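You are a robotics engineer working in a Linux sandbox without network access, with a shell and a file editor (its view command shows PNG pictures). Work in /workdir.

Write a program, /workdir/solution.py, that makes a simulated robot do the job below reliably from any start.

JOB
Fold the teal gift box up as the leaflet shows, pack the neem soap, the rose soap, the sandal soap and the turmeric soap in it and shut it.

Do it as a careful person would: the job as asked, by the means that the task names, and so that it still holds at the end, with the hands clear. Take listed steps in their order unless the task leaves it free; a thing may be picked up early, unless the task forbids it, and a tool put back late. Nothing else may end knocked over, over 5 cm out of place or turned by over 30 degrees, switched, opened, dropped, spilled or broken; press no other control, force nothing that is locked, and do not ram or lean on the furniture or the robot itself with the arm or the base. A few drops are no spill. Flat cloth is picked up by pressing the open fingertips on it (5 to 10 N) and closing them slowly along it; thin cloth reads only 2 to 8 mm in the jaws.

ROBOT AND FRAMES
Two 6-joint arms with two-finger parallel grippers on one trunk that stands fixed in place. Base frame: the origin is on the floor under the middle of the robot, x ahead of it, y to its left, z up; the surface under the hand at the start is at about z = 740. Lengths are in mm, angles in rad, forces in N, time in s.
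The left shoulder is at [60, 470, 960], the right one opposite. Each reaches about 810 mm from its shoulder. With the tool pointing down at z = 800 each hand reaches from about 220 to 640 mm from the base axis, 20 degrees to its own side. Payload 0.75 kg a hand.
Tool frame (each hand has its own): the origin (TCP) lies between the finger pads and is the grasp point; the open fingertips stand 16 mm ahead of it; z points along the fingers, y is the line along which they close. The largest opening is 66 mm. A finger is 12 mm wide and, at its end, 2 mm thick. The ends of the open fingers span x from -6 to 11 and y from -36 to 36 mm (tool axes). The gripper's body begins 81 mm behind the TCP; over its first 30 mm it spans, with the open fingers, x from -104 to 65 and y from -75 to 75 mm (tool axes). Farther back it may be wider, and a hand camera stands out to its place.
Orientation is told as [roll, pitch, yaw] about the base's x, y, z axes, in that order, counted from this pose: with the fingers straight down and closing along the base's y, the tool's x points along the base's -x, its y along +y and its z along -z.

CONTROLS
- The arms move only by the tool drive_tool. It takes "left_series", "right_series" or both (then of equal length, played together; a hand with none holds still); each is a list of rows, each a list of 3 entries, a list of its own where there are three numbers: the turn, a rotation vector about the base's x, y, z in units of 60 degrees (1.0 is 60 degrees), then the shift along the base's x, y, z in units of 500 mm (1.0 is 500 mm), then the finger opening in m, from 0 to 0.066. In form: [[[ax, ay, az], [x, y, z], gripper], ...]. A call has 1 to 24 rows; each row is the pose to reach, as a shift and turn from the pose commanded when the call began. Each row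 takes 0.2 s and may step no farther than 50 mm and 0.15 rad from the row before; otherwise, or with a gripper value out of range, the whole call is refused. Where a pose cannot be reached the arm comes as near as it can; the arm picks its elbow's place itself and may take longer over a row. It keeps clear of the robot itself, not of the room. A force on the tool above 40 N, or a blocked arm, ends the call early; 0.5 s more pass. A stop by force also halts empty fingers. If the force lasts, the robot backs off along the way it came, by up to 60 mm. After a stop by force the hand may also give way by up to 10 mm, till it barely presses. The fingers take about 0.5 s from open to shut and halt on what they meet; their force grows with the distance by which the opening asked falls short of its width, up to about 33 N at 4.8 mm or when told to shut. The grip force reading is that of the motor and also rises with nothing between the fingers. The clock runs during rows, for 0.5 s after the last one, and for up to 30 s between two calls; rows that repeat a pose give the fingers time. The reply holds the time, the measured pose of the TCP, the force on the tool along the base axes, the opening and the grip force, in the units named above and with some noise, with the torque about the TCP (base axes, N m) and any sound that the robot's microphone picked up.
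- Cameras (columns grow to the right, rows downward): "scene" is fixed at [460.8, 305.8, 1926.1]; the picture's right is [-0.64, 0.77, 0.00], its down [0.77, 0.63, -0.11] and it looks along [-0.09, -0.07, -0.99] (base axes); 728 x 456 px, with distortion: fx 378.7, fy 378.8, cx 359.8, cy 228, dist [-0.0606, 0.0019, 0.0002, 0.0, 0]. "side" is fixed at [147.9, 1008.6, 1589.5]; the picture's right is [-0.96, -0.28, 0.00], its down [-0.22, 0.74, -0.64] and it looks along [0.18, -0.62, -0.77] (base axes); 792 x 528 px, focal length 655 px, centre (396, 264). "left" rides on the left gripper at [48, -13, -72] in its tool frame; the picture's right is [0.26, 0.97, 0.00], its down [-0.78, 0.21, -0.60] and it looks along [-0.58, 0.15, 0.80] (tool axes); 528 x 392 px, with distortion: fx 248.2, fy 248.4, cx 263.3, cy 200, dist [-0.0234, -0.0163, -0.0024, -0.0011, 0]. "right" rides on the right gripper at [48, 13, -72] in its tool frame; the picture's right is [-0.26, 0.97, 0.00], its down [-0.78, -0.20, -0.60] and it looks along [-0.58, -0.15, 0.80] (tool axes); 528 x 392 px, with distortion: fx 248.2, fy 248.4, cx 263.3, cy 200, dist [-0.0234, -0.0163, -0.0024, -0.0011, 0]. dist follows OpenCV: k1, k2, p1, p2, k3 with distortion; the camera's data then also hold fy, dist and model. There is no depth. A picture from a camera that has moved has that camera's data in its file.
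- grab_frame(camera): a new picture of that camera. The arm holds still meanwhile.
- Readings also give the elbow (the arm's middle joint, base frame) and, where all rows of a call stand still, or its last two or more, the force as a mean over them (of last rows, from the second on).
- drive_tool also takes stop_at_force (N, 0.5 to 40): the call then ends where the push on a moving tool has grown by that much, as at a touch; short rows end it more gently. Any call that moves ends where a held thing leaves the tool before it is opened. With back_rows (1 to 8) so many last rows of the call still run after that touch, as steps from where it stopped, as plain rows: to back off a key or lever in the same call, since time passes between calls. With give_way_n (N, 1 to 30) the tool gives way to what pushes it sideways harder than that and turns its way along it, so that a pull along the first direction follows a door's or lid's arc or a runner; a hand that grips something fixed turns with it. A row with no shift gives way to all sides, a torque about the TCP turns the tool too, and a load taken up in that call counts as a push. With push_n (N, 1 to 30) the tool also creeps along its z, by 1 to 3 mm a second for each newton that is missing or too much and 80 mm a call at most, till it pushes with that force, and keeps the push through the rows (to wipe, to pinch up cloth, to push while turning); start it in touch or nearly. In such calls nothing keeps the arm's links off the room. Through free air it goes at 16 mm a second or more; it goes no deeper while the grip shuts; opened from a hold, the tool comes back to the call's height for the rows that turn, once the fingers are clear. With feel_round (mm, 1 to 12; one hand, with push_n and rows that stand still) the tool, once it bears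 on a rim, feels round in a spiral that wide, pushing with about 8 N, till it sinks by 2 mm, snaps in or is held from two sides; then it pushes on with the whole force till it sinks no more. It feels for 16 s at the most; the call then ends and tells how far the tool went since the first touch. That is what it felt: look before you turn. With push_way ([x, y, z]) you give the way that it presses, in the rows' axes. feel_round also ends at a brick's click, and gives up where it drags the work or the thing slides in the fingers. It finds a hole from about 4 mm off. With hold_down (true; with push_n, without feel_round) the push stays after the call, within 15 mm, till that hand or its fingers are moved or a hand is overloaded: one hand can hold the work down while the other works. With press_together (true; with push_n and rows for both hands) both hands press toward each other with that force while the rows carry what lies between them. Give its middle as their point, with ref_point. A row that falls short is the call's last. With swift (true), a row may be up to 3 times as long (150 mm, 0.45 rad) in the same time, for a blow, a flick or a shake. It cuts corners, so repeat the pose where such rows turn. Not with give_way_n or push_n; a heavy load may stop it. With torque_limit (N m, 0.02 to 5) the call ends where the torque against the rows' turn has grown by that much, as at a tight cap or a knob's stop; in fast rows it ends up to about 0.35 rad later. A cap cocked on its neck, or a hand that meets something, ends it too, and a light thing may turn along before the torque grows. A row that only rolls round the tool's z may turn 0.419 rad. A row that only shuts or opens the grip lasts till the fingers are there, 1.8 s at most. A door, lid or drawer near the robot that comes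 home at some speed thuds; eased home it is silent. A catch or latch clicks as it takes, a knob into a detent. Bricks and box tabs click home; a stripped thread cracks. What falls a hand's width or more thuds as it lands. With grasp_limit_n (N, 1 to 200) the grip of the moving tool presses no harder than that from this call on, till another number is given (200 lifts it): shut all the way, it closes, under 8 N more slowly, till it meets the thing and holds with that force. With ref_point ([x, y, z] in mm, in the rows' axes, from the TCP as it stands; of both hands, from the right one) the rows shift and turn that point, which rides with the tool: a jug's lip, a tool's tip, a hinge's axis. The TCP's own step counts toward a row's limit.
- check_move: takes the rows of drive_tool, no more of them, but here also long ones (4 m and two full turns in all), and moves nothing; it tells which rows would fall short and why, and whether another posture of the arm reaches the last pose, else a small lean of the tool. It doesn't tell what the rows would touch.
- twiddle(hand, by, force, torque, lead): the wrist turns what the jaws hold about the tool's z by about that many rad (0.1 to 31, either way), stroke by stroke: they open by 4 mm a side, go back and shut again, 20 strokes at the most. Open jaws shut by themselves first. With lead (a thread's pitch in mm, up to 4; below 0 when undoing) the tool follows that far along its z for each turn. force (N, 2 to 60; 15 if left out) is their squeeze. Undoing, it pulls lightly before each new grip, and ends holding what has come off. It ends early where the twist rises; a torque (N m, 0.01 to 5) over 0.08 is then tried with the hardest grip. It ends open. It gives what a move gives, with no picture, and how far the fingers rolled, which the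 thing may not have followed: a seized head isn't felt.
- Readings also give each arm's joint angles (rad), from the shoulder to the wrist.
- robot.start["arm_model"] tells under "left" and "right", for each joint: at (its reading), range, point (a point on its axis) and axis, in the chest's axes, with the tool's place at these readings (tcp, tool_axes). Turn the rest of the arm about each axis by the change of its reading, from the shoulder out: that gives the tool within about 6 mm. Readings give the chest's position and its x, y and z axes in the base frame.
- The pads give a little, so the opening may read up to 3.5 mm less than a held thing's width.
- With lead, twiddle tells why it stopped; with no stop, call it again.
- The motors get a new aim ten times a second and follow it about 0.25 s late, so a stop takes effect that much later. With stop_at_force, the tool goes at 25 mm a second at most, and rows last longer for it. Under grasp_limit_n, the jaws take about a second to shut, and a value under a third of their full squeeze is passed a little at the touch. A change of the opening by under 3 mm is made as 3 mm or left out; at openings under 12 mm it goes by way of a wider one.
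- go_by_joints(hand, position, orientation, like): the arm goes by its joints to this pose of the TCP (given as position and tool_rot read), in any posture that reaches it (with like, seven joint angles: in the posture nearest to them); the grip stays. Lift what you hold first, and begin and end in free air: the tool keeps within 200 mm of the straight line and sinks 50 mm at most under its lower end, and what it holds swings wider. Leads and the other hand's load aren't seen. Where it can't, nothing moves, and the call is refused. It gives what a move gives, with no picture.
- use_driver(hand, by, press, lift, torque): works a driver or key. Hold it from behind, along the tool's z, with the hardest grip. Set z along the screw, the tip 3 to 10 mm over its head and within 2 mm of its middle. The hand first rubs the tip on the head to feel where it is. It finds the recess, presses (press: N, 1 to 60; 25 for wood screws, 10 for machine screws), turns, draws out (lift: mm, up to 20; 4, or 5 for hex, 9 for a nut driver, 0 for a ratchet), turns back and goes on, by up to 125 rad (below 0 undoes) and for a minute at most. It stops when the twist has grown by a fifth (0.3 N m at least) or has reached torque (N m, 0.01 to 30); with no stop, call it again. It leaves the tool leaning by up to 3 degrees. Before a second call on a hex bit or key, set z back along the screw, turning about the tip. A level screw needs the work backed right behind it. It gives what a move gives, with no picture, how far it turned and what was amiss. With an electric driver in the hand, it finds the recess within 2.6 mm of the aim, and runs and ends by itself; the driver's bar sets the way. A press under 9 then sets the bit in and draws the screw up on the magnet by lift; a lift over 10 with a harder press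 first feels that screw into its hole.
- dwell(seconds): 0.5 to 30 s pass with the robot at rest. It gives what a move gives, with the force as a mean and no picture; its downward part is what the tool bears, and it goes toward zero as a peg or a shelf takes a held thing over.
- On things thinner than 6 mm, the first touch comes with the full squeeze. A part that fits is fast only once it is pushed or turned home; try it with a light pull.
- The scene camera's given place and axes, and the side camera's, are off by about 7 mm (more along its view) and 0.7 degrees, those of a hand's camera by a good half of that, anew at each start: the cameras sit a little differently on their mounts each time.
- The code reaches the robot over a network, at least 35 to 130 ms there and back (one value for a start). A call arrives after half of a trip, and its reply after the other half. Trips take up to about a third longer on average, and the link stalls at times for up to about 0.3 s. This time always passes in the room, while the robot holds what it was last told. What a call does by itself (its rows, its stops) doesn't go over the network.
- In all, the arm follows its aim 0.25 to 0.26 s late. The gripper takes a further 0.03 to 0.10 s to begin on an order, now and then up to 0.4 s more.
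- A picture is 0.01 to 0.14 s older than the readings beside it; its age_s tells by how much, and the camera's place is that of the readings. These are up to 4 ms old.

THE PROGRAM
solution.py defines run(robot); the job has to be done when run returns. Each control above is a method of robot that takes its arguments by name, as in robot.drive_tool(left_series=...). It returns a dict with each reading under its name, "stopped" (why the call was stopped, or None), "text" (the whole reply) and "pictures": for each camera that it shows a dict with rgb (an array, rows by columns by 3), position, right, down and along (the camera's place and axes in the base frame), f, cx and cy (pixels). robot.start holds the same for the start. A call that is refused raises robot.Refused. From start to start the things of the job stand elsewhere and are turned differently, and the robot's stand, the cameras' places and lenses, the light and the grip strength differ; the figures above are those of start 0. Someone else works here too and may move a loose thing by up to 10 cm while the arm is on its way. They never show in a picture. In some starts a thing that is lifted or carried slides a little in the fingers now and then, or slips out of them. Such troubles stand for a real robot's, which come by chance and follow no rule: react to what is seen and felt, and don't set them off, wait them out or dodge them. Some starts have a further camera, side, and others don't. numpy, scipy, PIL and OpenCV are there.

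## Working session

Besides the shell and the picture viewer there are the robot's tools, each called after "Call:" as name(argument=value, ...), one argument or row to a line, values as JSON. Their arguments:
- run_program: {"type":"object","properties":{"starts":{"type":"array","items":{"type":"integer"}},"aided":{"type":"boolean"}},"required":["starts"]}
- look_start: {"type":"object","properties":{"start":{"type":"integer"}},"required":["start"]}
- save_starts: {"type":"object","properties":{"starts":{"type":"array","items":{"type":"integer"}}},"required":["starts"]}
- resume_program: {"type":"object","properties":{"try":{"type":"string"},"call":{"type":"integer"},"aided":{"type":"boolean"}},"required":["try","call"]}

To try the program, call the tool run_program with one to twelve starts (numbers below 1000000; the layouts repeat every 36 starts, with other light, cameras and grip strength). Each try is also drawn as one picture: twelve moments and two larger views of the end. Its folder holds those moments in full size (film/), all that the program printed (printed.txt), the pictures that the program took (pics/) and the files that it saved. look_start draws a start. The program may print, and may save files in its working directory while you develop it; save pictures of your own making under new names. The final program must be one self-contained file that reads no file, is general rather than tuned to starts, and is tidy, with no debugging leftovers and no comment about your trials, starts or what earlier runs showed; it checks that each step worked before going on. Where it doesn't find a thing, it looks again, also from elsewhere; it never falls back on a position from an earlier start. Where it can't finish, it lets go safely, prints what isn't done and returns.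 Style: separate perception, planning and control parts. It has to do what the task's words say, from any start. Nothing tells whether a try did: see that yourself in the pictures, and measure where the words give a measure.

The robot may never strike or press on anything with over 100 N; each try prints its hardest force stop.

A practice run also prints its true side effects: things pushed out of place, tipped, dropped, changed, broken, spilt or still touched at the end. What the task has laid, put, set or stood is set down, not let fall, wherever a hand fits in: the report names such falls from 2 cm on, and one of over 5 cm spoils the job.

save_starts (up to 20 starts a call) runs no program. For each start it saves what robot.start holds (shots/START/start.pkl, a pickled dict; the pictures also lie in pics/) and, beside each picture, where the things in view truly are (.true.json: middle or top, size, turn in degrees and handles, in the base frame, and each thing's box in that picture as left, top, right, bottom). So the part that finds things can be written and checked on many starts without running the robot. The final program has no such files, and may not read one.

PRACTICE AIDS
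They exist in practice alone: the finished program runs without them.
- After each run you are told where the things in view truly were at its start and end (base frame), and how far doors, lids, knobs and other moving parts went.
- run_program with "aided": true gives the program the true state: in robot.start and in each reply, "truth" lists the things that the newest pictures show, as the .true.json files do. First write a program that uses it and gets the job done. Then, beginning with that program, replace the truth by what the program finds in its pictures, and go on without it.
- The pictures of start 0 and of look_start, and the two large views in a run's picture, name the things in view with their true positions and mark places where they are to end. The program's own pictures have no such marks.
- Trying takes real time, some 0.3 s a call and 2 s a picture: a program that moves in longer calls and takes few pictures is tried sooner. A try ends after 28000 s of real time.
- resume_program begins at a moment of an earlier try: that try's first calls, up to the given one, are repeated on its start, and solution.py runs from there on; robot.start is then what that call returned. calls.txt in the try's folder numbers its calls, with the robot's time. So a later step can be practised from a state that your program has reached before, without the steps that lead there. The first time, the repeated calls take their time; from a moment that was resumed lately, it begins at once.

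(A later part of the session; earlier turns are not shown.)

Call:
run_program(
  starts=[1074,1075,1076,1077,1078,1079,1080,1081,1082,1083],
)

```text
start 1074: the program ran to its end; ended at 1624 s after 746 calls; force stops 0; side effects: none; picture: runs/140_start1074/film.png
truly, at the start (base frame, mm): teal gift box middle [356.0, 162.0, 741.0], turned -76.0 degrees; neem soap middle [374.0, -131.0, 754.0], turned -42.0 degrees; teal gift box inside top [357.0, 162.0, 743.0], turned -76.0 degrees; rose soap middle [315.0, -191.0, 754.0], turned -47.0 degrees; sandal soap middle [448.0, -204.0, 754.0], turned -49.0 degrees; turmeric soap middle [389.0, -264.0, 754.0], turned -43.0 degrees; guest soap tray middle [381.0, -198.0, 747.0], turned -135.0 degrees; teal gift box front wall middle [267.0, 140.0, 741.0], turned to -0.0 degrees (shut 90.0, open 0.0); teal gift box wall top middle [241.0, 133.0, 741.0], turned to -0.0 degrees (shut 90.0, open 0.0); teal gift box right side middle [386.0, 39.0, 741.0], turned to 0.0 degrees (shut 90.0, open 0.0); teal gift box right front ear middle [296.0, 18.0, 741.0], turned to -0.0 degrees (shut 90.0, open 0.0); teal gift box inner wall middle [215.0, 127.0, 741.0], turned to -0.0 degrees (shut 90.0, open 0.0); teal gift box back wall middle [444.0, 183.0, 741.0], turned to -0.0 degrees (shut 90.0, open 0.0); teal gift box right back ear middle [473.0, 61.0, 741.0], turned to 0.0 degrees (shut 90.0, open 0.0); teal gift box left side middle [326.0, 284.0, 741.0], turned to 0.0 degrees (shut 90.0, open 0.0); teal gift box left front ear middle [236.0, 261.0, 741.0], turned to -0.0 degrees (shut 90.0, open 0.0)
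truly, at the end (base frame, mm): teal gift box middle [364.0, 50.0, 741.0], turned -20.0 degrees; neem soap middle [317.0, 49.0, 753.0], turned -21.0 degrees; teal gift box inside top [365.0, 51.0, 743.0], turned -20.0 degrees; rose soap middle [395.0, 17.0, 753.0], turned 160.0 degrees; sandal soap middle [339.0, 95.0, 753.0], turned 160.0 degrees; turmeric soap middle [414.0, 66.0, 753.0], turned 157.0 degrees; guest soap tray middle [379.0, -209.0, 747.0], turned -135.0 degrees; teal gift box right front ear middle [409.0, -35.0, 765.0], turned to 89.6 degrees (shut 90.0, open 0.0); teal gift box left back ear middle [316.0, 135.0, 765.0], turned to 89.5 degrees (shut 90.0, open 0.0); teal gift box wall top middle [342.0, -10.0, 789.0], turned to 90.7 degrees (shut 90.0, open 0.0); teal gift box left lid wing middle [274.0, 87.0, 772.0], turned to 87.8 degrees (shut 90.0, open 0.0); teal gift box front wall middle [341.0, -13.0, 766.0], turned to 89.4 degrees (shut 90.0, open 0.0); teal gift box back wall middle [387.0, 113.0, 766.0], turned to 88.5 degrees (shut 90.0, open 0.0); teal gift box left side middle [269.0, 85.0, 766.0], turned to 90.1 degrees (shut 90.0, open 0.0); teal gift box inner wall middle [343.0, -6.0, 766.0], turned to 88.5 degrees (shut 90.0, open 0.0); teal gift box right side middle [459.0, 14.0, 766.0], turned to 90.1 degrees (shut 90.0, open 0.0)
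truly, parts that move: teal gift box front wall turns from 90 (shut) to 0 (open) degrees: -0 at the start, -2.6 to 90.6 on the way, 89.4 at the end; teal gift box wall top turns from 90 (shut) to 0 (open) degrees: -0 at the start, -0.1 to 103.8 on the way, 90.7 at the end; teal gift box right side turns from 90 (shut) to 0 (open) degrees: 0 at the start, 0 to 144.8 on the way, 90.1 at the end; teal gift box right front ear turns from 90 (shut) to 0 (open) degrees: -0 at the start, -19.6 to 149 on the way, 89.6 at the end; teal gift box inner wall turns from 90 (shut) to 0 (open) degrees: -0 at the start, -0 to 110.7 on the way, 88.5 at the end; teal gift box back wall turns from 90 (shut) to 0 (open) degrees: -0 at the start, -0.5 to 90.5 on the way, 88.5 at the end; teal gift box right back ear turns from 90 (shut) to 0 (open) degrees: 0 at the start, -19.9 to 149.1 on the way, 89.5 at the end; teal gift box left side turns from 90 (shut) to 0 (open) degrees: 0 at the start, 0 to 146 on the way, 90.1 at the end
The box is folded, packed and shut.

start 1075: the program ran to its end; ended at 1599 s after 748 calls; force stops 0; side effects: none; picture: runs/140_start1075/film.png
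truly, at the start (base frame, mm): teal gift box middle [266.0, 201.0, 741.0], turned -83.0 degrees; neem soap middle [408.0, -131.0, 754.0], turned -169.0 degrees; teal gift box inside top [267.0, 201.0, 743.0], turned -83.0 degrees; rose soap middle [396.0, -48.0, 754.0], turned -174.0 degrees; sandal soap middle [305.0, -146.0, 754.0], turned -176.0 degrees; turmeric soap middle [293.0, -63.0, 754.0], turned -170.0 degrees; teal gift box right side middle [280.0, 76.0, 741.0], turned to 0.0 degrees (shut 90.0, open 0.0); guest soap tray middle [351.0, -97.0, 747.0], turned 98.0 degrees; teal gift box right back ear middle [370.0, 86.0, 741.0], turned to 0.0 degrees (shut 90.0, open 0.0); teal gift box right front ear middle [188.0, 65.0, 741.0], turned to -0.0 degrees (shut 90.0, open 0.0); teal gift box front wall middle [176.0, 190.0, 741.0], turned to -0.0 degrees (shut 90.0, open 0.0); teal gift box back wall middle [356.0, 211.0, 741.0], turned to -0.0 degrees (shut 90.0, open 0.0); teal gift box wall top middle [148.0, 187.0, 741.0], turned to -0.0 degrees (shut 90.0, open 0.0); teal gift box inner wall middle [122.0, 184.0, 741.0], turned to -0.0 degrees (shut 90.0, open 0.0); teal gift box right lid wing middle [457.0, 107.0, 741.0], turned to 0.0 degrees (shut 90.0, open 0.0); teal gift box lid middle [441.0, 221.0, 741.0], turned to -0.0 degrees (shut 90.0, open 0.0)
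truly, at the end (base frame, mm): teal gift box middle [350.0, 100.0, 741.0], turned 4.0 degrees; neem soap middle [310.0, 71.0, 753.0], turned -171.0 degrees; teal gift box inside top [350.0, 101.0, 743.0], turned 4.0 degrees; rose soap middle [392.0, 75.0, 753.0], turned 1.0 degrees; sandal soap middle [305.0, 130.0, 753.0], turned -172.0 degrees; turmeric soap middle [391.0, 136.0, 753.0], turned 1.0 degrees; guest soap tray middle [354.0, -109.0, 747.0], turned 97.0 degrees; teal gift box left back ear middle [271.0, 158.0, 766.0], turned to 89.4 degrees (shut 90.0, open 0.0); teal gift box back wall middle [345.0, 167.0, 766.0], turned to 87.6 degrees (shut 90.0, open 0.0); teal gift box right back ear middle [420.0, 168.0, 766.0], turned to 89.4 degrees (shut 90.0, open 0.0); teal gift box lid middle [349.0, 107.0, 789.0], turned to 92.6 degrees (shut 90.0, open 0.0); box leaflet middle [526.0, 624.0, 873.0], turned -90.0 degrees; teal gift box left lid wing middle [252.0, 97.0, 771.0], turned to 87.8 degrees (shut 90.0, open 0.0); teal gift box left side middle [248.0, 93.0, 766.0], turned to 89.7 degrees (shut 90.0, open 0.0)
truly, parts that move: teal gift box right side turns from 90 (shut) to 0 (open) degrees: 0 at the start, 0 to 146.6 on the way, 89.7 at the end; teal gift box right back ear turns from 90 (shut) to 0 (open) degrees: 0 at the start, -27.9 to 148.7 on the way, 89.4 at the end; teal gift box right front ear turns from 90 (shut) to 0 (open) degrees: -0 at the start, -27.9 to 149.4 on the way, 89.6 at the end; teal gift box front wall turns from 90 (shut) to 0 (open) degrees: -0 at the start, -0.5 to 90.5 on the way, 89.4 at the end; teal gift box back wall turns from 90 (shut) to 0 (open) degrees: -0 at the start, -1.7 to 90.5 on the way, 87.6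 at the end; teal gift box wall top turns from 90 (shut) to 0 (open) degrees: -0 at the start, -0.1 to 108.6 on the way, 91.2 at the end; teal gift box inner wall turns from 90 (shut) to 0 (open) degrees: -0 at the start, -2.6 to 111.1 on the way, 88.3 at the end; teal gift box right lid wing turns from 90 (shut) to 0 (open) degrees: 0 at the start, 0 to 154.4 on the way, 89.4 at the end
The box is folded, packed and shut.

start 1076: the program ran to its end; ended at 1517 s after 723 calls; force stops 0; side effects: none; picture: runs/140_start1076/film.png
truly, at the start (base frame, mm): teal gift box middle [270.0, 199.0, 741.0], turned -90.0 degrees; neem soap middle [368.0, -38.0, 754.0], turned -42.0 degrees; teal gift box inside top [271.0, 199.0, 743.0], turned -90.0 degrees; rose soap middle [308.0, -98.0, 754.0], turned -47.0 degrees; sandal soap middle [441.0, -111.0, 754.0], turned -49.0 degrees; turmeric soap middle [382.0, -171.0, 754.0], turned -43.0 degrees; guest soap tray middle [375.0, -104.0, 747.0], turned -135.0 degrees; teal gift box right side middle [269.0, 73.0, 741.0], turned to 0.0 degrees (shut 90.0, open 0.0); teal gift box right front ear middle [177.0, 73.0, 741.0], turned to -0.0 degrees (shut 90.0, open 0.0); teal gift box right back ear middle [360.0, 73.0, 741.0], turned to 0.0 degrees (shut 90.0, open 0.0); teal gift box front wall middle [179.0, 199.0, 741.0], turned to -0.0 degrees (shut 90.0, open 0.0); teal gift box back wall middle [360.0, 198.0, 741.0], turned to -0.0 degrees (shut 90.0, open 0.0); teal gift box right lid wing middle [448.0, 83.0, 741.0], turned to 0.0 degrees (shut 90.0, open 0.0); teal gift box lid middle [446.0, 198.0, 741.0], turned to -0.0 degrees (shut 90.0, open 0.0); teal gift box left side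 middle [270.0, 324.0, 741.0], turned to 0.0 degrees (shut 90.0, open 0.0); teal gift box left front ear middle [177.0, 324.0, 741.0], turned to -0.0 degrees (shut 90.0, open 0.0)
truly, at the end (base frame, mm): teal gift box middle [412.0, 129.0, 741.0], turned -24.0 degrees; neem soap middle [367.0, 129.0, 753.0], turned -24.0 degrees; teal gift box inside top [413.0, 131.0, 743.0], turned -24.0 degrees; rose soap middle [442.0, 95.0, 753.0], turned 154.0 degrees; sandal soap middle [388.0, 180.0, 753.0], turned 156.0 degrees; turmeric soap middle [467.0, 145.0, 753.0], turned 156.0 degrees; guest soap tray middle [379.0, -103.0, 747.0], turned -135.0 degrees; teal gift box left back ear middle [369.0, 217.0, 766.0], turned to 89.4 degrees (shut 90.0, open 0.0); teal gift box left lid wing middle [324.0, 173.0, 772.0], turned to 87.7 degrees (shut 90.0, open 0.0); teal gift box left side middle [319.0, 170.0, 766.0], turned to 89.3 degrees (shut 90.0, open 0.0); teal gift box back wall middle [439.0, 191.0, 766.0], turned to 87.4 degrees (shut 90.0, open 0.0); teal gift box lid middle [415.0, 135.0, 789.0], turned to 92.6 degrees (shut 90.0, open 0.0); box leaflet middle [525.0, 630.0, 873.0], turned -90.0 degrees; teal gift box left front ear middle [320.0, 101.0, 766.0], turned to 89.6 degrees (shut 90.0, open 0.0)
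truly, parts that move: teal gift box right side turns from 90 (shut) to 0 (open) degrees: 0 at the start, 0 to 146.2 on the way, 89.4 at the end; teal gift box right front ear turns from 90 (shut) to 0 (open) degrees: -0 at the start, -27.9 to 146.7 on the way, 89.6 at the end; teal gift box right back ear turns from 90 (shut) to 0 (open) degrees: 0 at the start, -27.9 to 150.1 on the way, 89.6 at the end; teal gift box front wall turns from 90 (shut) to 0 (open) degrees: -0 at the start, -0.2 to 90.5 on the way, 89.4 at the end; teal gift box back wall turns from 90 (shut) to 0 (open) degrees: -0 at the start, -2.6 to 90.5 on the way, 87.4 at the end; teal gift box right lid wing turns from 90 (shut) to 0 (open) degrees: 0 at the start, 0 to 156.7 on the way, 92.7 at the end; teal gift box lid turns from 90 (shut) to 0 (open) degrees: -0 at the start, -0.1 to 92.6 on the way, 92.6 at the end; teal gift box left side turns from 90 (shut) to 0 (open) degrees: 0 at the start, 0 to 143.4 on the way, 89.3 at the end
The box is folded, packed and shut.

start 1077: the program ran to its end; ended at 1689 s after 789 calls; force stops 0; side effects: none; picture: runs/140_start1077/film.png
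truly, at the start (base frame, mm): teal gift box middle [409.0, 320.0, 741.0], turned -86.0 degrees; neem soap middle [429.0, -127.0, 754.0], turned -174.0 degrees; teal gift box inside top [411.0, 320.0, 743.0], turned -86.0 degrees; rose soap middle [425.0, -43.0, 754.0], turned -179.0 degrees; sandal soap middle [325.0, -132.0, 754.0], turned 179.0 degrees; turmeric soap middle [321.0, -48.0, 754.0], turned -175.0 degrees; teal gift box front wall middle [318.0, 313.0, 741.0], turned to -0.0 degrees (shut 90.0, open 0.0); teal gift box right side middle [417.0, 194.0, 741.0], turned to 0.0 degrees (shut 90.0, open 0.0); teal gift box wall top middle [291.0, 312.0, 741.0], turned to -0.0 degrees (shut 90.0, open 0.0); teal gift box right front ear middle [325.0, 188.0, 741.0], turned to -0.0 degrees (shut 90.0, open 0.0); teal gift box back wall middle [499.0, 326.0, 741.0], turned to -0.0 degrees (shut 90.0, open 0.0); teal gift box inner wall middle [264.0, 310.0, 741.0], turned to -0.0 degrees (shut 90.0, open 0.0); teal gift box right back ear middle [507.0, 200.0, 741.0], turned to 0.0 degrees (shut 90.0, open 0.0); teal gift box left side middle [400.0, 445.0, 741.0], turned to 0.0 degrees (shut 90.0, open 0.0); teal gift box left front ear middle [308.0, 439.0, 741.0], turned to -0.0 degrees (shut 90.0, open 0.0); teal gift box lid middle [585.0, 331.0, 741.0], turned to -0.0 degrees (shut 90.0, open 0.0)
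truly, at the end (base frame, mm): teal gift box middle [336.0, 108.0, 741.0], turned 4.0 degrees; neem soap middle [295.0, 89.0, 753.0], turned -176.0 degrees; teal gift box inside top [336.0, 110.0, 743.0], turned 4.0 degrees; rose soap middle [381.0, 93.0, 753.0], turned 5.0 degrees; sandal soap middle [293.0, 142.0, 753.0], turned 3.0 degrees; turmeric soap middle [376.0, 146.0, 753.0], turned 3.0 degrees; guest soap tray middle [381.0, -92.0, 747.0], turned 91.0 degrees; teal gift box left back ear middle [258.0, 167.0, 766.0], turned to 89.5 degrees (shut 90.0, open 0.0); teal gift box back wall middle [332.0, 175.0, 766.0], turned to 89.3 degrees (shut 90.0, open 0.0); teal gift box right back ear middle [407.0, 177.0, 766.0], turned to 89.5 degrees (shut 90.0, open 0.0); teal gift box lid middle [336.0, 114.0, 789.0], turned to 91.1 degrees (shut 90.0, open 0.0); teal gift box left lid wing middle [239.0, 105.0, 771.0], turned to 87.7 degrees (shut 90.0, open 0.0); teal gift box left side middle [235.0, 102.0, 766.0], turned to 89.4 degrees (shut 90.0, open 0.0)
truly, parts that move: teal gift box front wall turns from 90 (shut) to 0 (open) degrees: -0 at the start, -1.3 to 90.5 on the way, 89.4 at the end; teal gift box right side turns from 90 (shut) to 0 (open) degrees: 0 at the start, 0 to 142.5 on the way, 89.7 at the end; teal gift box wall top turns from 90 (shut) to 0 (open) degrees: -0 at the start, -0.1 to 106.8 on the way, 91.6 at the end; teal gift box right front ear turns from 90 (shut) to 0 (open) degrees: -0 at the start, -17.9 to 147.8 on the way, 89.6 at the end; teal gift box back wall turns from 90 (shut) to 0 (open) degrees: -0 at the start, -1.1 to 90.5 on the way, 89.3 at the end; teal gift box inner wall turns from 90 (shut) to 0 (open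) degrees: -0 at the start, -3 to 111.3 on the way, 87.6 at the end; teal gift box right back ear turns from 90 (shut) to 0 (open) degrees: 0 at the start, -17.9 to 148.7 on the way, 89.5 at the end; teal gift box left side turns from 90 (shut) to 0 (open) degrees: 0 at the start, 0 to 145.2 on the way, 89.4 at the end
The box is folded, packed and shut.

start 1078: the program ran to its end; ended at 1558 s after 751 calls; force stops 1, the hardest at 40 N; side effects: none; picture: runs/140_start1078/film.png
truly, at the start (base frame, mm): teal gift box middle [290.0, 170.0, 741.0], turned -101.0 degrees; neem soap middle [507.0, -176.0, 754.0], turned 174.0 degrees; teal gift box inside top [292.0, 170.0, 743.0], turned -101.0 degrees; rose soap middle [519.0, -93.0, 754.0], turned 169.0 degrees; sandal soap middle [404.0, -160.0, 754.0], turned 167.0 degrees; turmeric soap middle [417.0, -77.0, 754.0], turned 173.0 degrees; teal gift box back wall middle [380.0, 154.0, 741.0], turned to -0.0 degrees (shut 90.0, open 0.0); teal gift box front wall middle [201.0, 187.0, 741.0], turned to -0.0 degrees (shut 90.0, open 0.0); teal gift box right side middle [267.0, 47.0, 741.0], turned to 0.0 degrees (shut 90.0, open 0.0); teal gift box left side middle [313.0, 294.0, 741.0], turned to 0.0 degrees (shut 90.0, open 0.0); teal gift box right back ear middle [356.0, 30.0, 741.0], turned to 0.0 degrees (shut 90.0, open 0.0); teal gift box left back ear middle [402.0, 277.0, 741.0], turned to 0.0 degrees (shut 90.0, open 0.0); teal gift box lid middle [464.0, 138.0, 741.0], turned to -0.0 degrees (shut 90.0, open 0.0); guest soap tray middle [462.0, -126.0, 747.0], turned 81.0 degrees; teal gift box wall top middle [174.0, 192.0, 741.0], turned to -0.0 degrees (shut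 90.0, open 0.0); teal gift box inner wall middle [148.0, 197.0, 741.0], turned to -0.0 degrees (shut 90.0, open 0.0)
truly, at the end (base frame, mm): teal gift box middle [359.0, 78.0, 741.0], turned 3.0 degrees; neem soap middle [322.0, 53.0, 753.0], turned -177.0 degrees; teal gift box inside top [359.0, 79.0, 743.0], turned 3.0 degrees; rose soap middle [402.0, 61.0, 753.0], turned 3.0 degrees; sandal soap middle [317.0, 107.0, 753.0], turned -176.0 degrees; turmeric soap middle [398.0, 114.0, 753.0], turned 2.0 degrees; guest soap tray middle [450.0, -125.0, 747.0], turned 82.0 degrees; teal gift box left back ear middle [281.0, 137.0, 766.0], turned to 89.4 degrees (shut 90.0, open 0.0); teal gift box back wall middle [355.0, 145.0, 766.0], turned to 87.4 degrees (shut 90.0, open 0.0); box leaflet middle [572.0, 566.0, 873.0], turned -98.0 degrees; teal gift box right back ear middle [430.0, 145.0, 766.0], turned to 89.4 degrees (shut 90.0, open 0.0); teal gift box lid middle [358.0, 85.0, 789.0], turned to 92.6 degrees (shut 90.0, open 0.0); teal gift box left lid wing middle [261.0, 77.0, 772.0], turned to 87.7 degrees (shut 90.0, open 0.0); teal gift box wall top middle [362.0, 14.0, 789.0], turned to 90.6 degrees (shut 90.0, open 0.0)
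truly, parts that move: teal gift box back wall turns from 90 (shut) to 0 (open) degrees: -0 at the start, -2.2 to 90.5 on the way, 87.4 at the end; teal gift box front wall turns from 90 (shut) to 0 (open) degrees: -0 at the start, -0.8 to 90.5 on the way, 89.4 at the end; teal gift box right side turns from 90 (shut) to 0 (open) degrees: 0 at the start, 0 to 145.2 on the way, 89.5 at the end; teal gift box left side turns from 90 (shut) to 0 (open) degrees: 0 at the start, 0 to 146.5 on the way, 89.6 at the end; teal gift box right back ear turns from 90 (shut) to 0 (open) degrees: 0 at the start, -25.8 to 146.2 on the way, 89.4 at the end; teal gift box left back ear turns from 90 (shut) to 0 (open) degrees: 0 at the start, -27.9 to 150.6 on the way, 89.4 at the end; teal gift box lid turns from 90 (shut) to 0 (open) degrees: -0 at the start, -0.1 to 92.6 on the way, 92.6 at the end; teal gift box wall top turns from 90 (shut) to 0 (open) degrees: -0 at the start, -0.1 to 105.7 on the way, 90.6 at the end
The box is folded, packed and shut.

start 1079: the program ran to its end; ended at 1663 s after 808 calls; force stops 0; side effects: none; picture: runs/140_start1079/film.png
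truly, at the start (base frame, mm): teal gift box middle [292.0, 153.0, 741.0], turned -74.0 degrees; neem soap middle [520.0, -205.0, 754.0], turned -177.0 degrees; teal gift box inside top [293.0, 153.0, 743.0], turned -74.0 degrees; rose soap middle [519.0, -121.0, 754.0], turned 178.0 degrees; sandal soap middle [416.0, -205.0, 754.0], turned 176.0 degrees; turmeric soap middle [415.0, -121.0, 754.0], turned -178.0 degrees; guest soap tray middle [467.0, -163.0, 747.0], turned 90.0 degrees; teal gift box right side middle [326.0, 32.0, 741.0], turned to 0.0 degrees (shut 90.0, open 0.0); teal gift box right front ear middle [237.0, 7.0, 741.0], turned to -0.0 degrees (shut 90.0, open 0.0); teal gift box front wall middle [204.0, 128.0, 741.0], turned to -0.0 degrees (shut 90.0, open 0.0); teal gift box wall top middle [178.0, 121.0, 741.0], turned to -0.0 degrees (shut 90.0, open 0.0); teal gift box inner wall middle [152.0, 113.0, 741.0], turned to -0.0 degrees (shut 90.0, open 0.0); teal gift box right back ear middle [413.0, 56.0, 741.0], turned to 0.0 degrees (shut 90.0, open 0.0); teal gift box back wall middle [379.0, 177.0, 741.0], turned to -0.0 degrees (shut 90.0, open 0.0); teal gift box left side middle [258.0, 274.0, 741.0], turned to 0.0 degrees (shut 90.0, open 0.0); teal gift box left front ear middle [169.0, 248.0, 741.0], turned to -0.0 degrees (shut 90.0, open 0.0)
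truly, at the end (base frame, mm): teal gift box middle [354.0, 19.0, 741.0], turned 3.0 degrees; neem soap middle [314.0, -5.0, 753.0], turned -178.0 degrees; teal gift box inside top [354.0, 21.0, 743.0], turned 3.0 degrees; rose soap middle [396.0, 2.0, 753.0], turned 4.0 degrees; sandal soap middle [309.0, 50.0, 753.0], turned -176.0 degrees; turmeric soap middle [390.0, 54.0, 753.0], turned 3.0 degrees; guest soap tray middle [472.0, -163.0, 747.0], turned 90.0 degrees; teal gift box wall top middle [358.0, -44.0, 789.0], turned to 92.6 degrees (shut 90.0, open 0.0); teal gift box right front ear middle [430.0, -40.0, 766.0], turned to 89.6 degrees (shut 90.0, open 0.0); teal gift box front wall middle [358.0, -48.0, 766.0], turned to 89.4 degrees (shut 90.0, open 0.0); teal gift box inner wall middle [358.0, -41.0, 766.0], turned to 86.5 degrees (shut 90.0, open 0.0); teal gift box lid flap middle [357.0, -37.0, 767.0], turned to 87.9 degrees (shut 90.0, open 0.0); box leaflet middle [565.0, 560.0, 873.0], turned -92.0 degrees; teal gift box back wall middle [351.0, 86.0, 766.0], turned to 89.3 degrees (shut 90.0, open 0.0)
truly, parts that move: teal gift box right side turns from 90 (shut) to 0 (open) degrees: 0 at the start, 0 to 143.8 on the way, 89.6 at the end; teal gift box right front ear turns from 90 (shut) to 0 (open) degrees: -0 at the start, -21.6 to 147.3 on the way, 89.6 at the end; teal gift box front wall turns from 90 (shut) to 0 (open) degrees: -0 at the start, -2.8 to 90.8 on the way, 89.4 at the end; teal gift box wall top turns from 90 (shut) to 0 (open) degrees: -0 at the start, -0.1 to 107.8 on the way, 92.6 at the end; teal gift box inner wall turns from 90 (shut) to 0 (open) degrees: -0 at the start, -3.3 to 110.8 on the way, 86.5 at the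 end; teal gift box right back ear turns from 90 (shut) to 0 (open) degrees: 0 at the start, -21.6 to 147.9 on the way, 89.6 at the end; teal gift box back wall turns from 90 (shut) to 0 (open) degrees: -0 at the start, -2.7 to 90.5 on the way, 89.3 at the end; teal gift box left side turns from 90 (shut) to 0 (open) degrees: 0 at the start, 0 to 141.8 on the way, 89.8 at the end
The box is folded, packed and shut.

start 1080: the program ran to its end; ended at 1628 s after 788 calls; force stops 0; side effects: none; picture: runs/140_start1080/film.png
truly, at the start (base frame, mm): teal gift box middle [265.0, 215.0, 741.0], turned -86.0 degrees; neem soap middle [388.0, -247.0, 754.0], turned 155.0 degrees; teal gift box inside top [266.0, 216.0, 743.0], turned -86.0 degrees; rose soap middle [428.0, -173.0, 754.0], turned 150.0 degrees; sandal soap middle [297.0, -199.0, 754.0], turned 148.0 degrees; turmeric soap middle [336.0, -124.0, 754.0], turned 154.0 degrees; teal gift box back wall middle [355.0, 222.0, 741.0], turned to -0.0 degrees (shut 90.0, open 0.0); teal gift box lid middle [440.0, 227.0, 741.0], turned to -0.0 degrees (shut 90.0, open 0.0); teal gift box right back ear middle [363.0, 96.0, 741.0], turned to 0.0 degrees (shut 90.0, open 0.0); teal gift box right lid wing middle [451.0, 113.0, 741.0], turned to 0.0 degrees (shut 90.0, open 0.0); guest soap tray middle [362.0, -186.0, 747.0], turned 62.0 degrees; teal gift box right side middle [273.0, 90.0, 741.0], turned to 0.0 degrees (shut 90.0, open 0.0); teal gift box lid flap middle [521.0, 233.0, 741.0], turned to 0.0 degrees (shut 90.0, open 0.0); teal gift box left back ear middle [346.0, 347.0, 741.0], turned to 0.0 degrees (shut 90.0, open 0.0); teal gift box left lid wing middle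 [436.0, 342.0, 741.0], turned to 0.0 degrees (shut 90.0, open 0.0); teal gift box left side middle [256.0, 341.0, 741.0], turned to 0.0 degrees (shut 90.0, open 0.0)
truly, at the end (base frame, mm): teal gift box middle [392.0, 59.0, 741.0], turned 3.0 degrees; neem soap middle [349.0, 39.0, 753.0], turned 2.0 degrees; teal gift box inside top [392.0, 60.0, 743.0], turned 3.0 degrees; rose soap middle [428.0, 44.0, 753.0], turned 2.0 degrees; sandal soap middle [348.0, 93.0, 753.0], turned 3.0 degrees; turmeric soap middle [430.0, 99.0, 753.0], turned 2.0 degrees; guest soap tray middle [365.0, -189.0, 747.0], turned 63.0 degrees; teal gift box wall top middle [395.0, -5.0, 789.0], turned to 94.5 degrees (shut 90.0, open 0.0); teal gift box left back ear middle [315.0, 119.0, 766.0], turned to 89.5 degrees (shut 90.0, open 0.0); teal gift box right front ear middle [467.0, -2.0, 766.0], turned to 89.6 degrees (shut 90.0, open 0.0); teal gift box front wall middle [395.0, -8.0, 766.0], turned to 89.4 degrees (shut 90.0, open 0.0); teal gift box back wall middle [389.0, 126.0, 766.0], turned to 88.2 degrees (shut 90.0, open 0.0); teal gift box inner wall middle [394.0, -1.0, 765.0], turned to 84.7 degrees (shut 90.0, open 0.0); teal gift box lid flap middle [394.0, 3.0, 769.0], turned to 87.7 degrees (shut 90.0, open 0.0)
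truly, parts that move: teal gift box back wall turns from 90 (shut) to 0 (open) degrees: -0 at the start, -4.3 to 90.5 on the way, 88.2 at the end; teal gift box lid turns from 90 (shut) to 0 (open) degrees: -0 at the start, -0.1 to 92.1 on the way, 92.1 at the end; teal gift box right back ear turns from 90 (shut) to 0 (open) degrees: 0 at the start, -27.9 to 148.4 on the way, 89.7 at the end; teal gift box right lid wing turns from 90 (shut) to 0 (open) degrees: 0 at the start, 0 to 157.4 on the way, 94 at the end; teal gift box right side turns from 90 (shut) to 0 (open) degrees: 0 at the start, 0 to 146.4 on the way, 89.8 at the end; teal gift box lid flap turns from 90 (shut) to 0 (open) degrees: 0 at the start, 0 to 123.8 on the way, 87.7 at the end; teal gift box left back ear turns from 90 (shut) to 0 (open) degrees: 0 at the start, -39.6 to 148.2 on the way, 89.5 at the end; teal gift box left lid wing turns from 90 (shut) to 0 (open) degrees: 0 at the start, 0 to 107.8 on the way, 87.8 at the end
The box is folded, packed and shut.

start 1081: the program ran to its end; ended at 1618 s after 756 calls; force stops 0; side effects: none; picture: runs/140_start1081/film.png
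truly, at the start (base frame, mm): teal gift box middle [298.0, 138.0, 741.0], turned -88.0 degrees; neem soap middle [380.0, -218.0, 754.0], turned 73.0 degrees; teal gift box inside top [300.0, 138.0, 743.0], turned -88.0 degrees; rose soap middle [459.0, -246.0, 754.0], turned 68.0 degrees; sandal soap middle [415.0, -120.0, 754.0], turned 66.0 degrees; turmeric soap middle [494.0, -148.0, 754.0], turned 72.0 degrees; teal gift box back wall middle [389.0, 142.0, 741.0], turned to -0.0 degrees (shut 90.0, open 0.0); teal gift box right side middle [304.0, 13.0, 741.0], turned to 0.0 degrees (shut 90.0, open 0.0); teal gift box front wall middle [208.0, 135.0, 741.0], turned to -0.0 degrees (shut 90.0, open 0.0); teal gift box right back ear middle [394.0, 17.0, 741.0], turned to 0.0 degrees (shut 90.0, open 0.0); teal gift box left side middle [293.0, 264.0, 741.0], turned to 0.0 degrees (shut 90.0, open 0.0); teal gift box wall top middle [180.0, 133.0, 741.0], turned to -0.0 degrees (shut 90.0, open 0.0); teal gift box lid middle [474.0, 146.0, 741.0], turned to -0.0 degrees (shut 90.0, open 0.0); teal gift box left back ear middle [383.0, 268.0, 741.0], turned to 0.0 degrees (shut 90.0, open 0.0); guest soap tray middle [437.0, -183.0, 747.0], turned -20.0 degrees; teal gift box right front ear middle [211.0, 9.0, 741.0], turned to -0.0 degrees (shut 90.0, open 0.0)
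truly, at the end (base frame, mm): teal gift box middle [368.0, 60.0, 741.0], turned -20.0 degrees; neem soap middle [326.0, 57.0, 753.0], turned -20.0 degrees; teal gift box inside top [369.0, 61.0, 743.0], turned -20.0 degrees; rose soap middle [401.0, 28.0, 753.0], turned 159.0 degrees; sandal soap middle [342.0, 107.0, 753.0], turned 162.0 degrees; turmeric soap middle [418.0, 78.0, 753.0], turned 160.0 degrees; guest soap tray middle [439.0, -191.0, 747.0], turned -21.0 degrees; teal gift box left back ear middle [320.0, 145.0, 766.0], turned to 89.4 degrees (shut 90.0, open 0.0); teal gift box right front ear middle [414.0, -25.0, 766.0], turned to 89.6 degrees (shut 90.0, open 0.0); teal gift box left lid wing middle [278.0, 97.0, 772.0], turned to 87.8 degrees (shut 90.0, open 0.0); teal gift box wall top middle [346.0, 0.0, 789.0], turned to 92.7 degrees (shut 90.0, open 0.0); teal gift box back wall middle [391.0, 123.0, 766.0], turned to 87.3 degrees (shut 90.0, open 0.0); teal gift box left side middle [273.0, 95.0, 766.0], turned to 89.7 degrees (shut 90.0, open 0.0); teal gift box front wall middle [345.0, -3.0, 766.0], turned to 89.4 degrees (shut 90.0, open 0.0)
truly, parts that move: teal gift box back wall turns from 90 (shut) to 0 (open) degrees: -0 at the start, -1.2 to 90.5 on the way, 87.3 at the end; teal gift box right side turns from 90 (shut) to 0 (open) degrees: 0 at the start, 0 to 144.3 on the way, 89.8 at the end; teal gift box front wall turns from 90 (shut) to 0 (open) degrees: -0 at the start, -1.1 to 90.5 on the way, 89.4 at the end; teal gift box right back ear turns from 90 (shut) to 0 (open) degrees: 0 at the start, -22.9 to 148.7 on the way, 89.4 at the end; teal gift box left side turns from 90 (shut) to 0 (open) degrees: 0 at the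 start, 0 to 148.2 on the way, 89.7 at the end; teal gift box wall top turns from 90 (shut) to 0 (open) degrees: -0 at the start, -0.1 to 108.4 on the way, 92.7 at the end; teal gift box lid turns from 90 (shut) to 0 (open) degrees: -0 at the start, -0.1 to 92.7 on the way, 92.7 at the end; teal gift box left back ear turns from 90 (shut) to 0 (open) degrees: 0 at the start, -34.6 to 151.8 on the way, 89.4 at the end
The box is folded, packed and shut.

start 1082: the program ran to its end; ended at 1693 s after 795 calls; force stops 0; side effects: none; picture: runs/140_start1082/film.png
truly, at the start (base frame, mm): teal gift box middle [301.0, 260.0, 741.0], turned -107.0 degrees; neem soap middle [395.0, 9.0, 754.0], turned 3.0 degrees; teal gift box inside top [303.0, 259.0, 743.0], turned -107.0 degrees; rose soap middle [395.0, -75.0, 754.0], turned -2.0 degrees; sandal soap middle [499.0, 9.0, 754.0], turned -4.0 degrees; turmeric soap middle [499.0, -75.0, 754.0], turned 2.0 degrees; teal gift box back wall middle [388.0, 233.0, 741.0], turned to -0.0 degrees (shut 90.0, open 0.0); teal gift box lid middle [469.0, 207.0, 741.0], turned to -0.0 degrees (shut 90.0, open 0.0); teal gift box right back ear middle [349.0, 113.0, 741.0], turned to 0.0 degrees (shut 90.0, open 0.0); teal gift box right lid wing middle [437.0, 97.0, 741.0], turned to 0.0 degrees (shut 90.0, open 0.0); teal gift box left back ear middle [425.0, 353.0, 741.0], turned to 0.0 degrees (shut 90.0, open 0.0); teal gift box right side middle [263.0, 140.0, 741.0], turned to 0.0 degrees (shut 90.0, open 0.0); teal gift box left lid wing middle [506.0, 316.0, 741.0], turned to 0.0 degrees (shut 90.0, open 0.0); teal gift box lid flap middle [546.0, 183.0, 741.0], turned to 0.0 degrees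 (shut 90.0, open 0.0); teal gift box left side middle [339.0, 380.0, 741.0], turned to 0.0 degrees (shut 90.0, open 0.0); guest soap tray middle [447.0, -33.0, 747.0], turned -90.0 degrees
truly, at the end (base frame, mm): teal gift box middle [416.0, 183.0, 741.0], turned -20.0 degrees; neem soap middle [373.0, 181.0, 753.0], turned -20.0 degrees; teal gift box inside top [417.0, 184.0, 743.0], turned -20.0 degrees; rose soap middle [447.0, 155.0, 753.0], turned 160.0 degrees; sandal soap middle [392.0, 231.0, 753.0], turned 162.0 degrees; turmeric soap middle [467.0, 203.0, 753.0], turned 161.0 degrees; teal gift box left back ear middle [367.0, 267.0, 766.0], turned to 89.4 degrees (shut 90.0, open 0.0); teal gift box left lid wing middle [326.0, 219.0, 772.0], turned to 87.7 degrees (shut 90.0, open 0.0); teal gift box left side middle [320.0, 217.0, 766.0], turned to 89.4 degrees (shut 90.0, open 0.0); teal gift box lid middle [419.0, 189.0, 789.0], turned to 92.6 degrees (shut 90.0, open 0.0); teal gift box back wall middle [439.0, 246.0, 766.0], turned to 87.4 degrees (shut 90.0, open 0.0); teal gift box left front ear middle [327.0, 147.0, 766.0], turned to 89.6 degrees (shut 90.0, open 0.0); guest soap tray middle [440.0, -43.0, 747.0], turned -90.0 degrees; teal gift box wall top middle [395.0, 123.0, 789.0], turned to 91.0 degrees (shut 90.0, open 0.0); teal gift box lid flap middle [398.0, 130.0, 770.0], turned to 87.0 degrees (shut 90.0, open 0.0); teal gift box inner wall middle [396.0, 126.0, 766.0], turned to 88.2 degrees (shut 90.0, open 0.0)
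truly, parts that move: teal gift box back wall turns from 90 (shut) to 0 (open) degrees: -0 at the start, -0.5 to 90.5 on the way, 87.4 at the end; teal gift box lid turns from 90 (shut) to 0 (open) degrees: -0 at the start, -0.2 to 92.6 on the way, 92.6 at the end; teal gift box right back ear turns from 90 (shut) to 0 (open) degrees: 0 at the start, -27.9 to 146.7 on the way, 89.4 at the end; teal gift box right lid wing turns from 90 (shut) to 0 (open) degrees: 0 at the start, 0 to 159.4 on the way, 92.4 at the end; teal gift box left back ear turns from 90 (shut) to 0 (open) degrees: 0 at the start, -25.6 to 152.1 on the way, 89.4 at the end; teal gift box right side turns from 90 (shut) to 0 (open) degrees: 0 at the start, 0 to 146.5 on the way, 89.4 at the end; teal gift box left lid wing turns from 90 (shut) to 0 (open) degrees: 0 at the start, 0 to 108 on the way, 87.7 at the end; teal gift box lid flap turns from 90 (shut) to 0 (open) degrees: 0 at the start, 0 to 130.6 on the way, 87 at the end
The box is folded, packed and shut.

start 1083: the program ran to its end; ended at 1693 s after 781 calls; force stops 0; side effects: none; picture: runs/140_start1083/film.png
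truly, at the start (base frame, mm): teal gift box middle [389.0, 271.0, 741.0], turned -87.0 degrees; neem soap middle [533.0, -25.0, 754.0], turned -24.0 degrees; teal gift box inside top [390.0, 271.0, 743.0], turned -87.0 degrees; rose soap middle [495.0, -100.0, 754.0], turned -29.0 degrees; sandal soap middle [626.0, -71.0, 754.0], turned -31.0 degrees; turmeric soap middle [588.0, -146.0, 754.0], turned -25.0 degrees; teal gift box back wall middle [479.0, 275.0, 741.0], turned to -0.0 degrees (shut 90.0, open 0.0); teal gift box right side middle [395.0, 145.0, 741.0], turned to 0.0 degrees (shut 90.0, open 0.0); teal gift box right back ear middle [485.0, 150.0, 741.0], turned to 0.0 degrees (shut 90.0, open 0.0); teal gift box front wall middle [298.0, 266.0, 741.0], turned to -0.0 degrees (shut 90.0, open 0.0); teal gift box right front ear middle [303.0, 140.0, 741.0], turned to -0.0 degrees (shut 90.0, open 0.0); teal gift box lid middle [565.0, 280.0, 741.0], turned to -0.0 degrees (shut 90.0, open 0.0); teal gift box wall top middle [271.0, 264.0, 741.0], turned to -0.0 degrees (shut 90.0, open 0.0); teal gift box right lid wing middle [573.0, 165.0, 741.0], turned to 0.0 degrees (shut 90.0, open 0.0); teal gift box left side middle [382.0, 396.0, 741.0], turned to 0.0 degrees (shut 90.0, open 0.0); teal gift box left back ear middle [472.0, 400.0, 741.0], turned to 0.0 degrees (shut 90.0, open 0.0)
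truly, at the end (base frame, mm): teal gift box middle [339.0, -23.0, 741.0], turned -19.0 degrees; neem soap middle [293.0, -23.0, 753.0], turned -19.0 degrees; teal gift box inside top [339.0, -21.0, 743.0], turned -19.0 degrees; rose soap middle [374.0, -53.0, 753.0], turned 162.0 degrees; sandal soap middle [312.0, 26.0, 753.0], turned 160.0 degrees; turmeric soap middle [389.0, -2.0, 753.0], turned 161.0 degrees; teal gift box right front ear middle [387.0, -106.0, 766.0], turned to 89.6 degrees (shut 90.0, open 0.0); teal gift box wall top middle [318.0, -83.0, 789.0], turned to 93.5 degrees (shut 90.0, open 0.0); teal gift box right side middle [435.0, -55.0, 766.0], turned to 89.8 degrees (shut 90.0, open 0.0); guest soap tray middle [564.0, -89.0, 747.0], turned -118.0 degrees; teal gift box right lid wing middle [432.0, -50.0, 769.0], turned to 89.9 degrees (shut 90.0, open 0.0); teal gift box front wall middle [317.0, -86.0, 766.0], turned to 89.5 degrees (shut 90.0, open 0.0); teal gift box inner wall middle [319.0, -80.0, 766.0], turned to 87.0 degrees (shut 90.0, open 0.0); teal gift box lid flap middle [321.0, -76.0, 765.0], turned to 84.1 degrees (shut 90.0, open 0.0); teal gift box lid middle [341.0, -16.0, 787.0], turned to 94.2 degrees (shut 90.0, open 0.0); teal gift box left front ear middle [250.0, -59.0, 766.0], turned to 89.6 degrees (shut 90.0, open 0.0)
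truly, parts that move: teal gift box back wall turns from 90 (shut) to 0 (open) degrees: -0 at the start, -2.4 to 90.5 on the way, 89.3 at the end; teal gift box right side turns from 90 (shut) to 0 (open) degrees: 0 at the start, 0 to 145.7 on the way, 89.8 at the end; teal gift box right back ear turns from 90 (shut) to 0 (open) degrees: 0 at the start, -26.7 to 147.5 on the way, 89.5 at the end; teal gift box front wall turns from 90 (shut) to 0 (open) degrees: -0 at the start, -1.7 to 90.5 on the way, 89.5 at the end; teal gift box right front ear turns from 90 (shut) to 0 (open) degrees: -0 at the start, -26.7 to 148.4 on the way, 89.6 at the end; teal gift box lid turns from 90 (shut) to 0 (open) degrees: -0 at the start, -0 to 94.2 on the way, 94.2 at the end; teal gift box wall top turns from 90 (shut) to 0 (open) degrees: -0 at the start, -0.1 to 108.5 on the way, 93.5 at the end; teal gift box right lid wing turns from 90 (shut) to 0 (open) degrees: 0 at the start, 0 to 154.4 on the way, 89.9 at the end
The box is folded, packed and shut.
```

```bash
cd /workdir; cmp solution.py dev/final_v6.py && echo same; cat dev/verify.py; python3 dev/verify.py 140; ls runs/140_start1074 runs/140_start1074/film; for d in runs/140_start*; do echo "$d: $(cat $d/printed.txt | tr '\n' '|')"; done; grep -nE "open\(|truth|pickle|imwrite|\.save\(|^import|^from|print\(" solution.py; grep -niE "#.*(start [0-9]|trial|try |tries|run [0-9]|debug)" solution.py; wc -l solution.py
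```

```text
same
import sys,glob,os,json,cv2,numpy as np
# usage: verify.py RUNPREFIX -> /tmp/v.png : per try the packed open box (scene), and the end (scene, left, right)
def teal(im):
    h=cv2.cvtColor(im,cv2.COLOR_BGR2HSV); return ((h[...,0]>80)&(h[...,0]<102)&(h[...,1]>110)&(h[...,2]>25)).astype(np.uint8)
def px(f,p):
    j=json.load(open(f[:-4]+'.json')); d=np.array(p)-j['position']; z=d@j['along']
    x,y=d@j['right']/z,d@j['down']/z; k=1+(j.get('dist') or [0])[0]*(x*x+y*y)
    return j['cx']+j['f']*x*k,j['cy']+j['f']*y*k,j['f']/z
def crop(f,p,half,size=200):
    u,v,s=px(f,p); im=cv2.imread(f); z=size/(2*half*s)
    return cv2.warpAffine(im,np.float32([[z,0,size/2-z*u],[0,z,size/2-z*v]]),(size,size),flags=cv2.INTER_CUBIC)
def middle(f):
    im=cv2.imread(f); m=cv2.morphologyEx(teal(im),cv2.MORPH_CLOSE,np.ones((5,5))); best=(0,None)
    for x in range(280,480,10):
        for y in range(-120,260,10):
            u,v,s=px(f,(x,y,789)); r=int(75*s); n=m[max(0,int(v)-r):int(v)+r,max(0,int(u)-r):int(u)+r].sum()
            if n>best[0]: best=(n,(x,y,775))
    return best[1]
tiles=[]
for d in sorted(glob.glob(f'/workdir/runs/{sys.argv[1]}*')):
    fs=sorted(glob.glob(d+'/pics/*.png'),key=lambda f:int(os.path.basename(f).split('_')[0])); sc=[f for f in fs if 'scene' in f]
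    def soapy(f):
        c=crop(f,(360,-35,760),150); m=teal(c)
        n,l,st,_=cv2.connectedComponentsWithStats(cv2.morphologyEx(m,cv2.MORPH_CLOSE,np.ones((5,5))))
        if n<2: return 0
        hull=cv2.convexHull(np.argwhere(l==1+np.argmax(st[1:,4]))[:,::-1].astype(np.int32)); inside=cv2.erode(cv2.fillConvexPoly(np.zeros_like(m),hull,1),np.ones((13,13)))
        bright=cv2.morphologyEx(((c.min(2)>130)&(m==0)).astype(np.uint8),cv2.MORPH_OPEN,np.ones((7,7)))
        hsv=cv2.cvtColor(c,cv2.COLOR_BGR2HSV)
        return (inside*bright).sum()
    late=sc[-22:]; s=[soapy(f) for f in late]; f=[f for f,v in zip(late,s) if v>=0.9*max(s)][-1]
    p=middle(sc[-1]); row=[crop(f,(360,-35,760),150),crop(sc[-1],p,150)]+[crop([f for f in fs if k in f][-1],p,150) for k in('left','right')]
    t=np.hstack(row); cv2.putText(t,d[-4:],(3,16),0,0.55,(0,255,255),2); tiles.append(t)
tiles+=[np.zeros_like(tiles[0])]*(len(tiles)%2)
cv2.imwrite('/tmp/v.png',np.vstack([np.hstack(tiles[i:i+2]) for i in range(0,len(tiles),2)]))
runs/140_start1074:
calls.txt
film
film.png
pics
printed.txt
solution.py

runs/140_start1074/film:
00_0s.png
01_379s.png
02_590s.png
03_818s.png
04_1023s.png
05_1136s.png
06_1180s.png
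07_1304s.png
08_1437s.png
09_1543s.png
10_1596s.png
11_1624s.png
runs/140_start1074: The box is folded, packed and shut.|
runs/140_start1075: The box is folded, packed and shut.|
runs/140_start1076: The box is folded, packed and shut.|
runs/140_start1077: The box is folded, packed and shut.|
runs/140_start1078: The box is folded, packed and shut.|
runs/140_start1079: The box is folded, packed and shut.|
runs/140_start1080: The box is folded, packed and shut.|
runs/140_start1081: The box is folded, packed and shut.|
runs/140_start1082: The box is folded, packed and shut.|
runs/140_start1083: The box is folded, packed and shut.|
6:from collections import Counter, namedtuple
7:from contextlib import suppress
8:from functools import partial
10:import cv2
11:import numpy as np
12:from scipy.spatial.transform import Rotation
274:def footprint(angles, names=tuple(PANELS)):
548:    score, middle, tries = partial(likeness, views), footprint(dict(zip(CREASES, x[ANGLES]))).mean(0), [x]
690:        return footprint(self.angles)[:, 2].max()
693:        edges = footprint(self.angles)
1166:    edges = (footprint(angles, ('lid', 'flap', 'left wing', 'right wing')) - way.p) @ way.R
1207:        poses, edges = np.atleast_2d(poses), footprint(angles)
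1255:        clear = outside(np.concatenate([place(pose, footprint(angles)) for pose, angles in boxes]), poses, TRAY).min(1)
2153:            print(f'Given up on {name}: {why}.')
2157:    print('Not done: ' + ', '.join(todo) + '.' if todo else 'The box is folded, packed and shut.')
2157 solution.py
```

View /tmp/v.png

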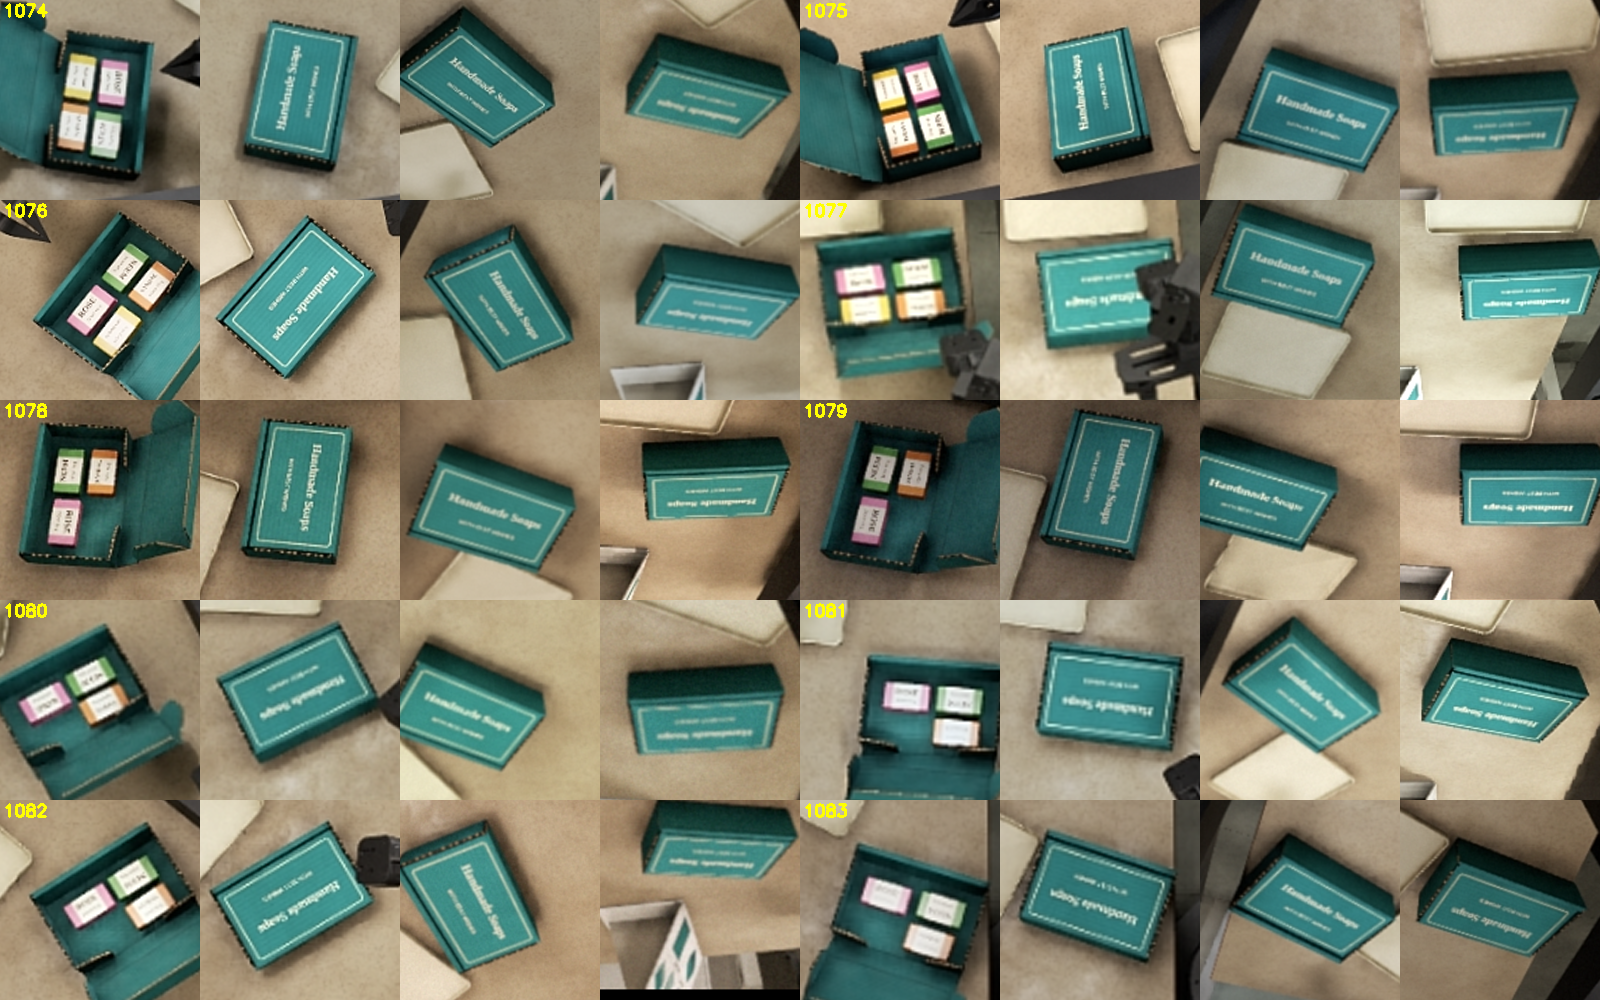

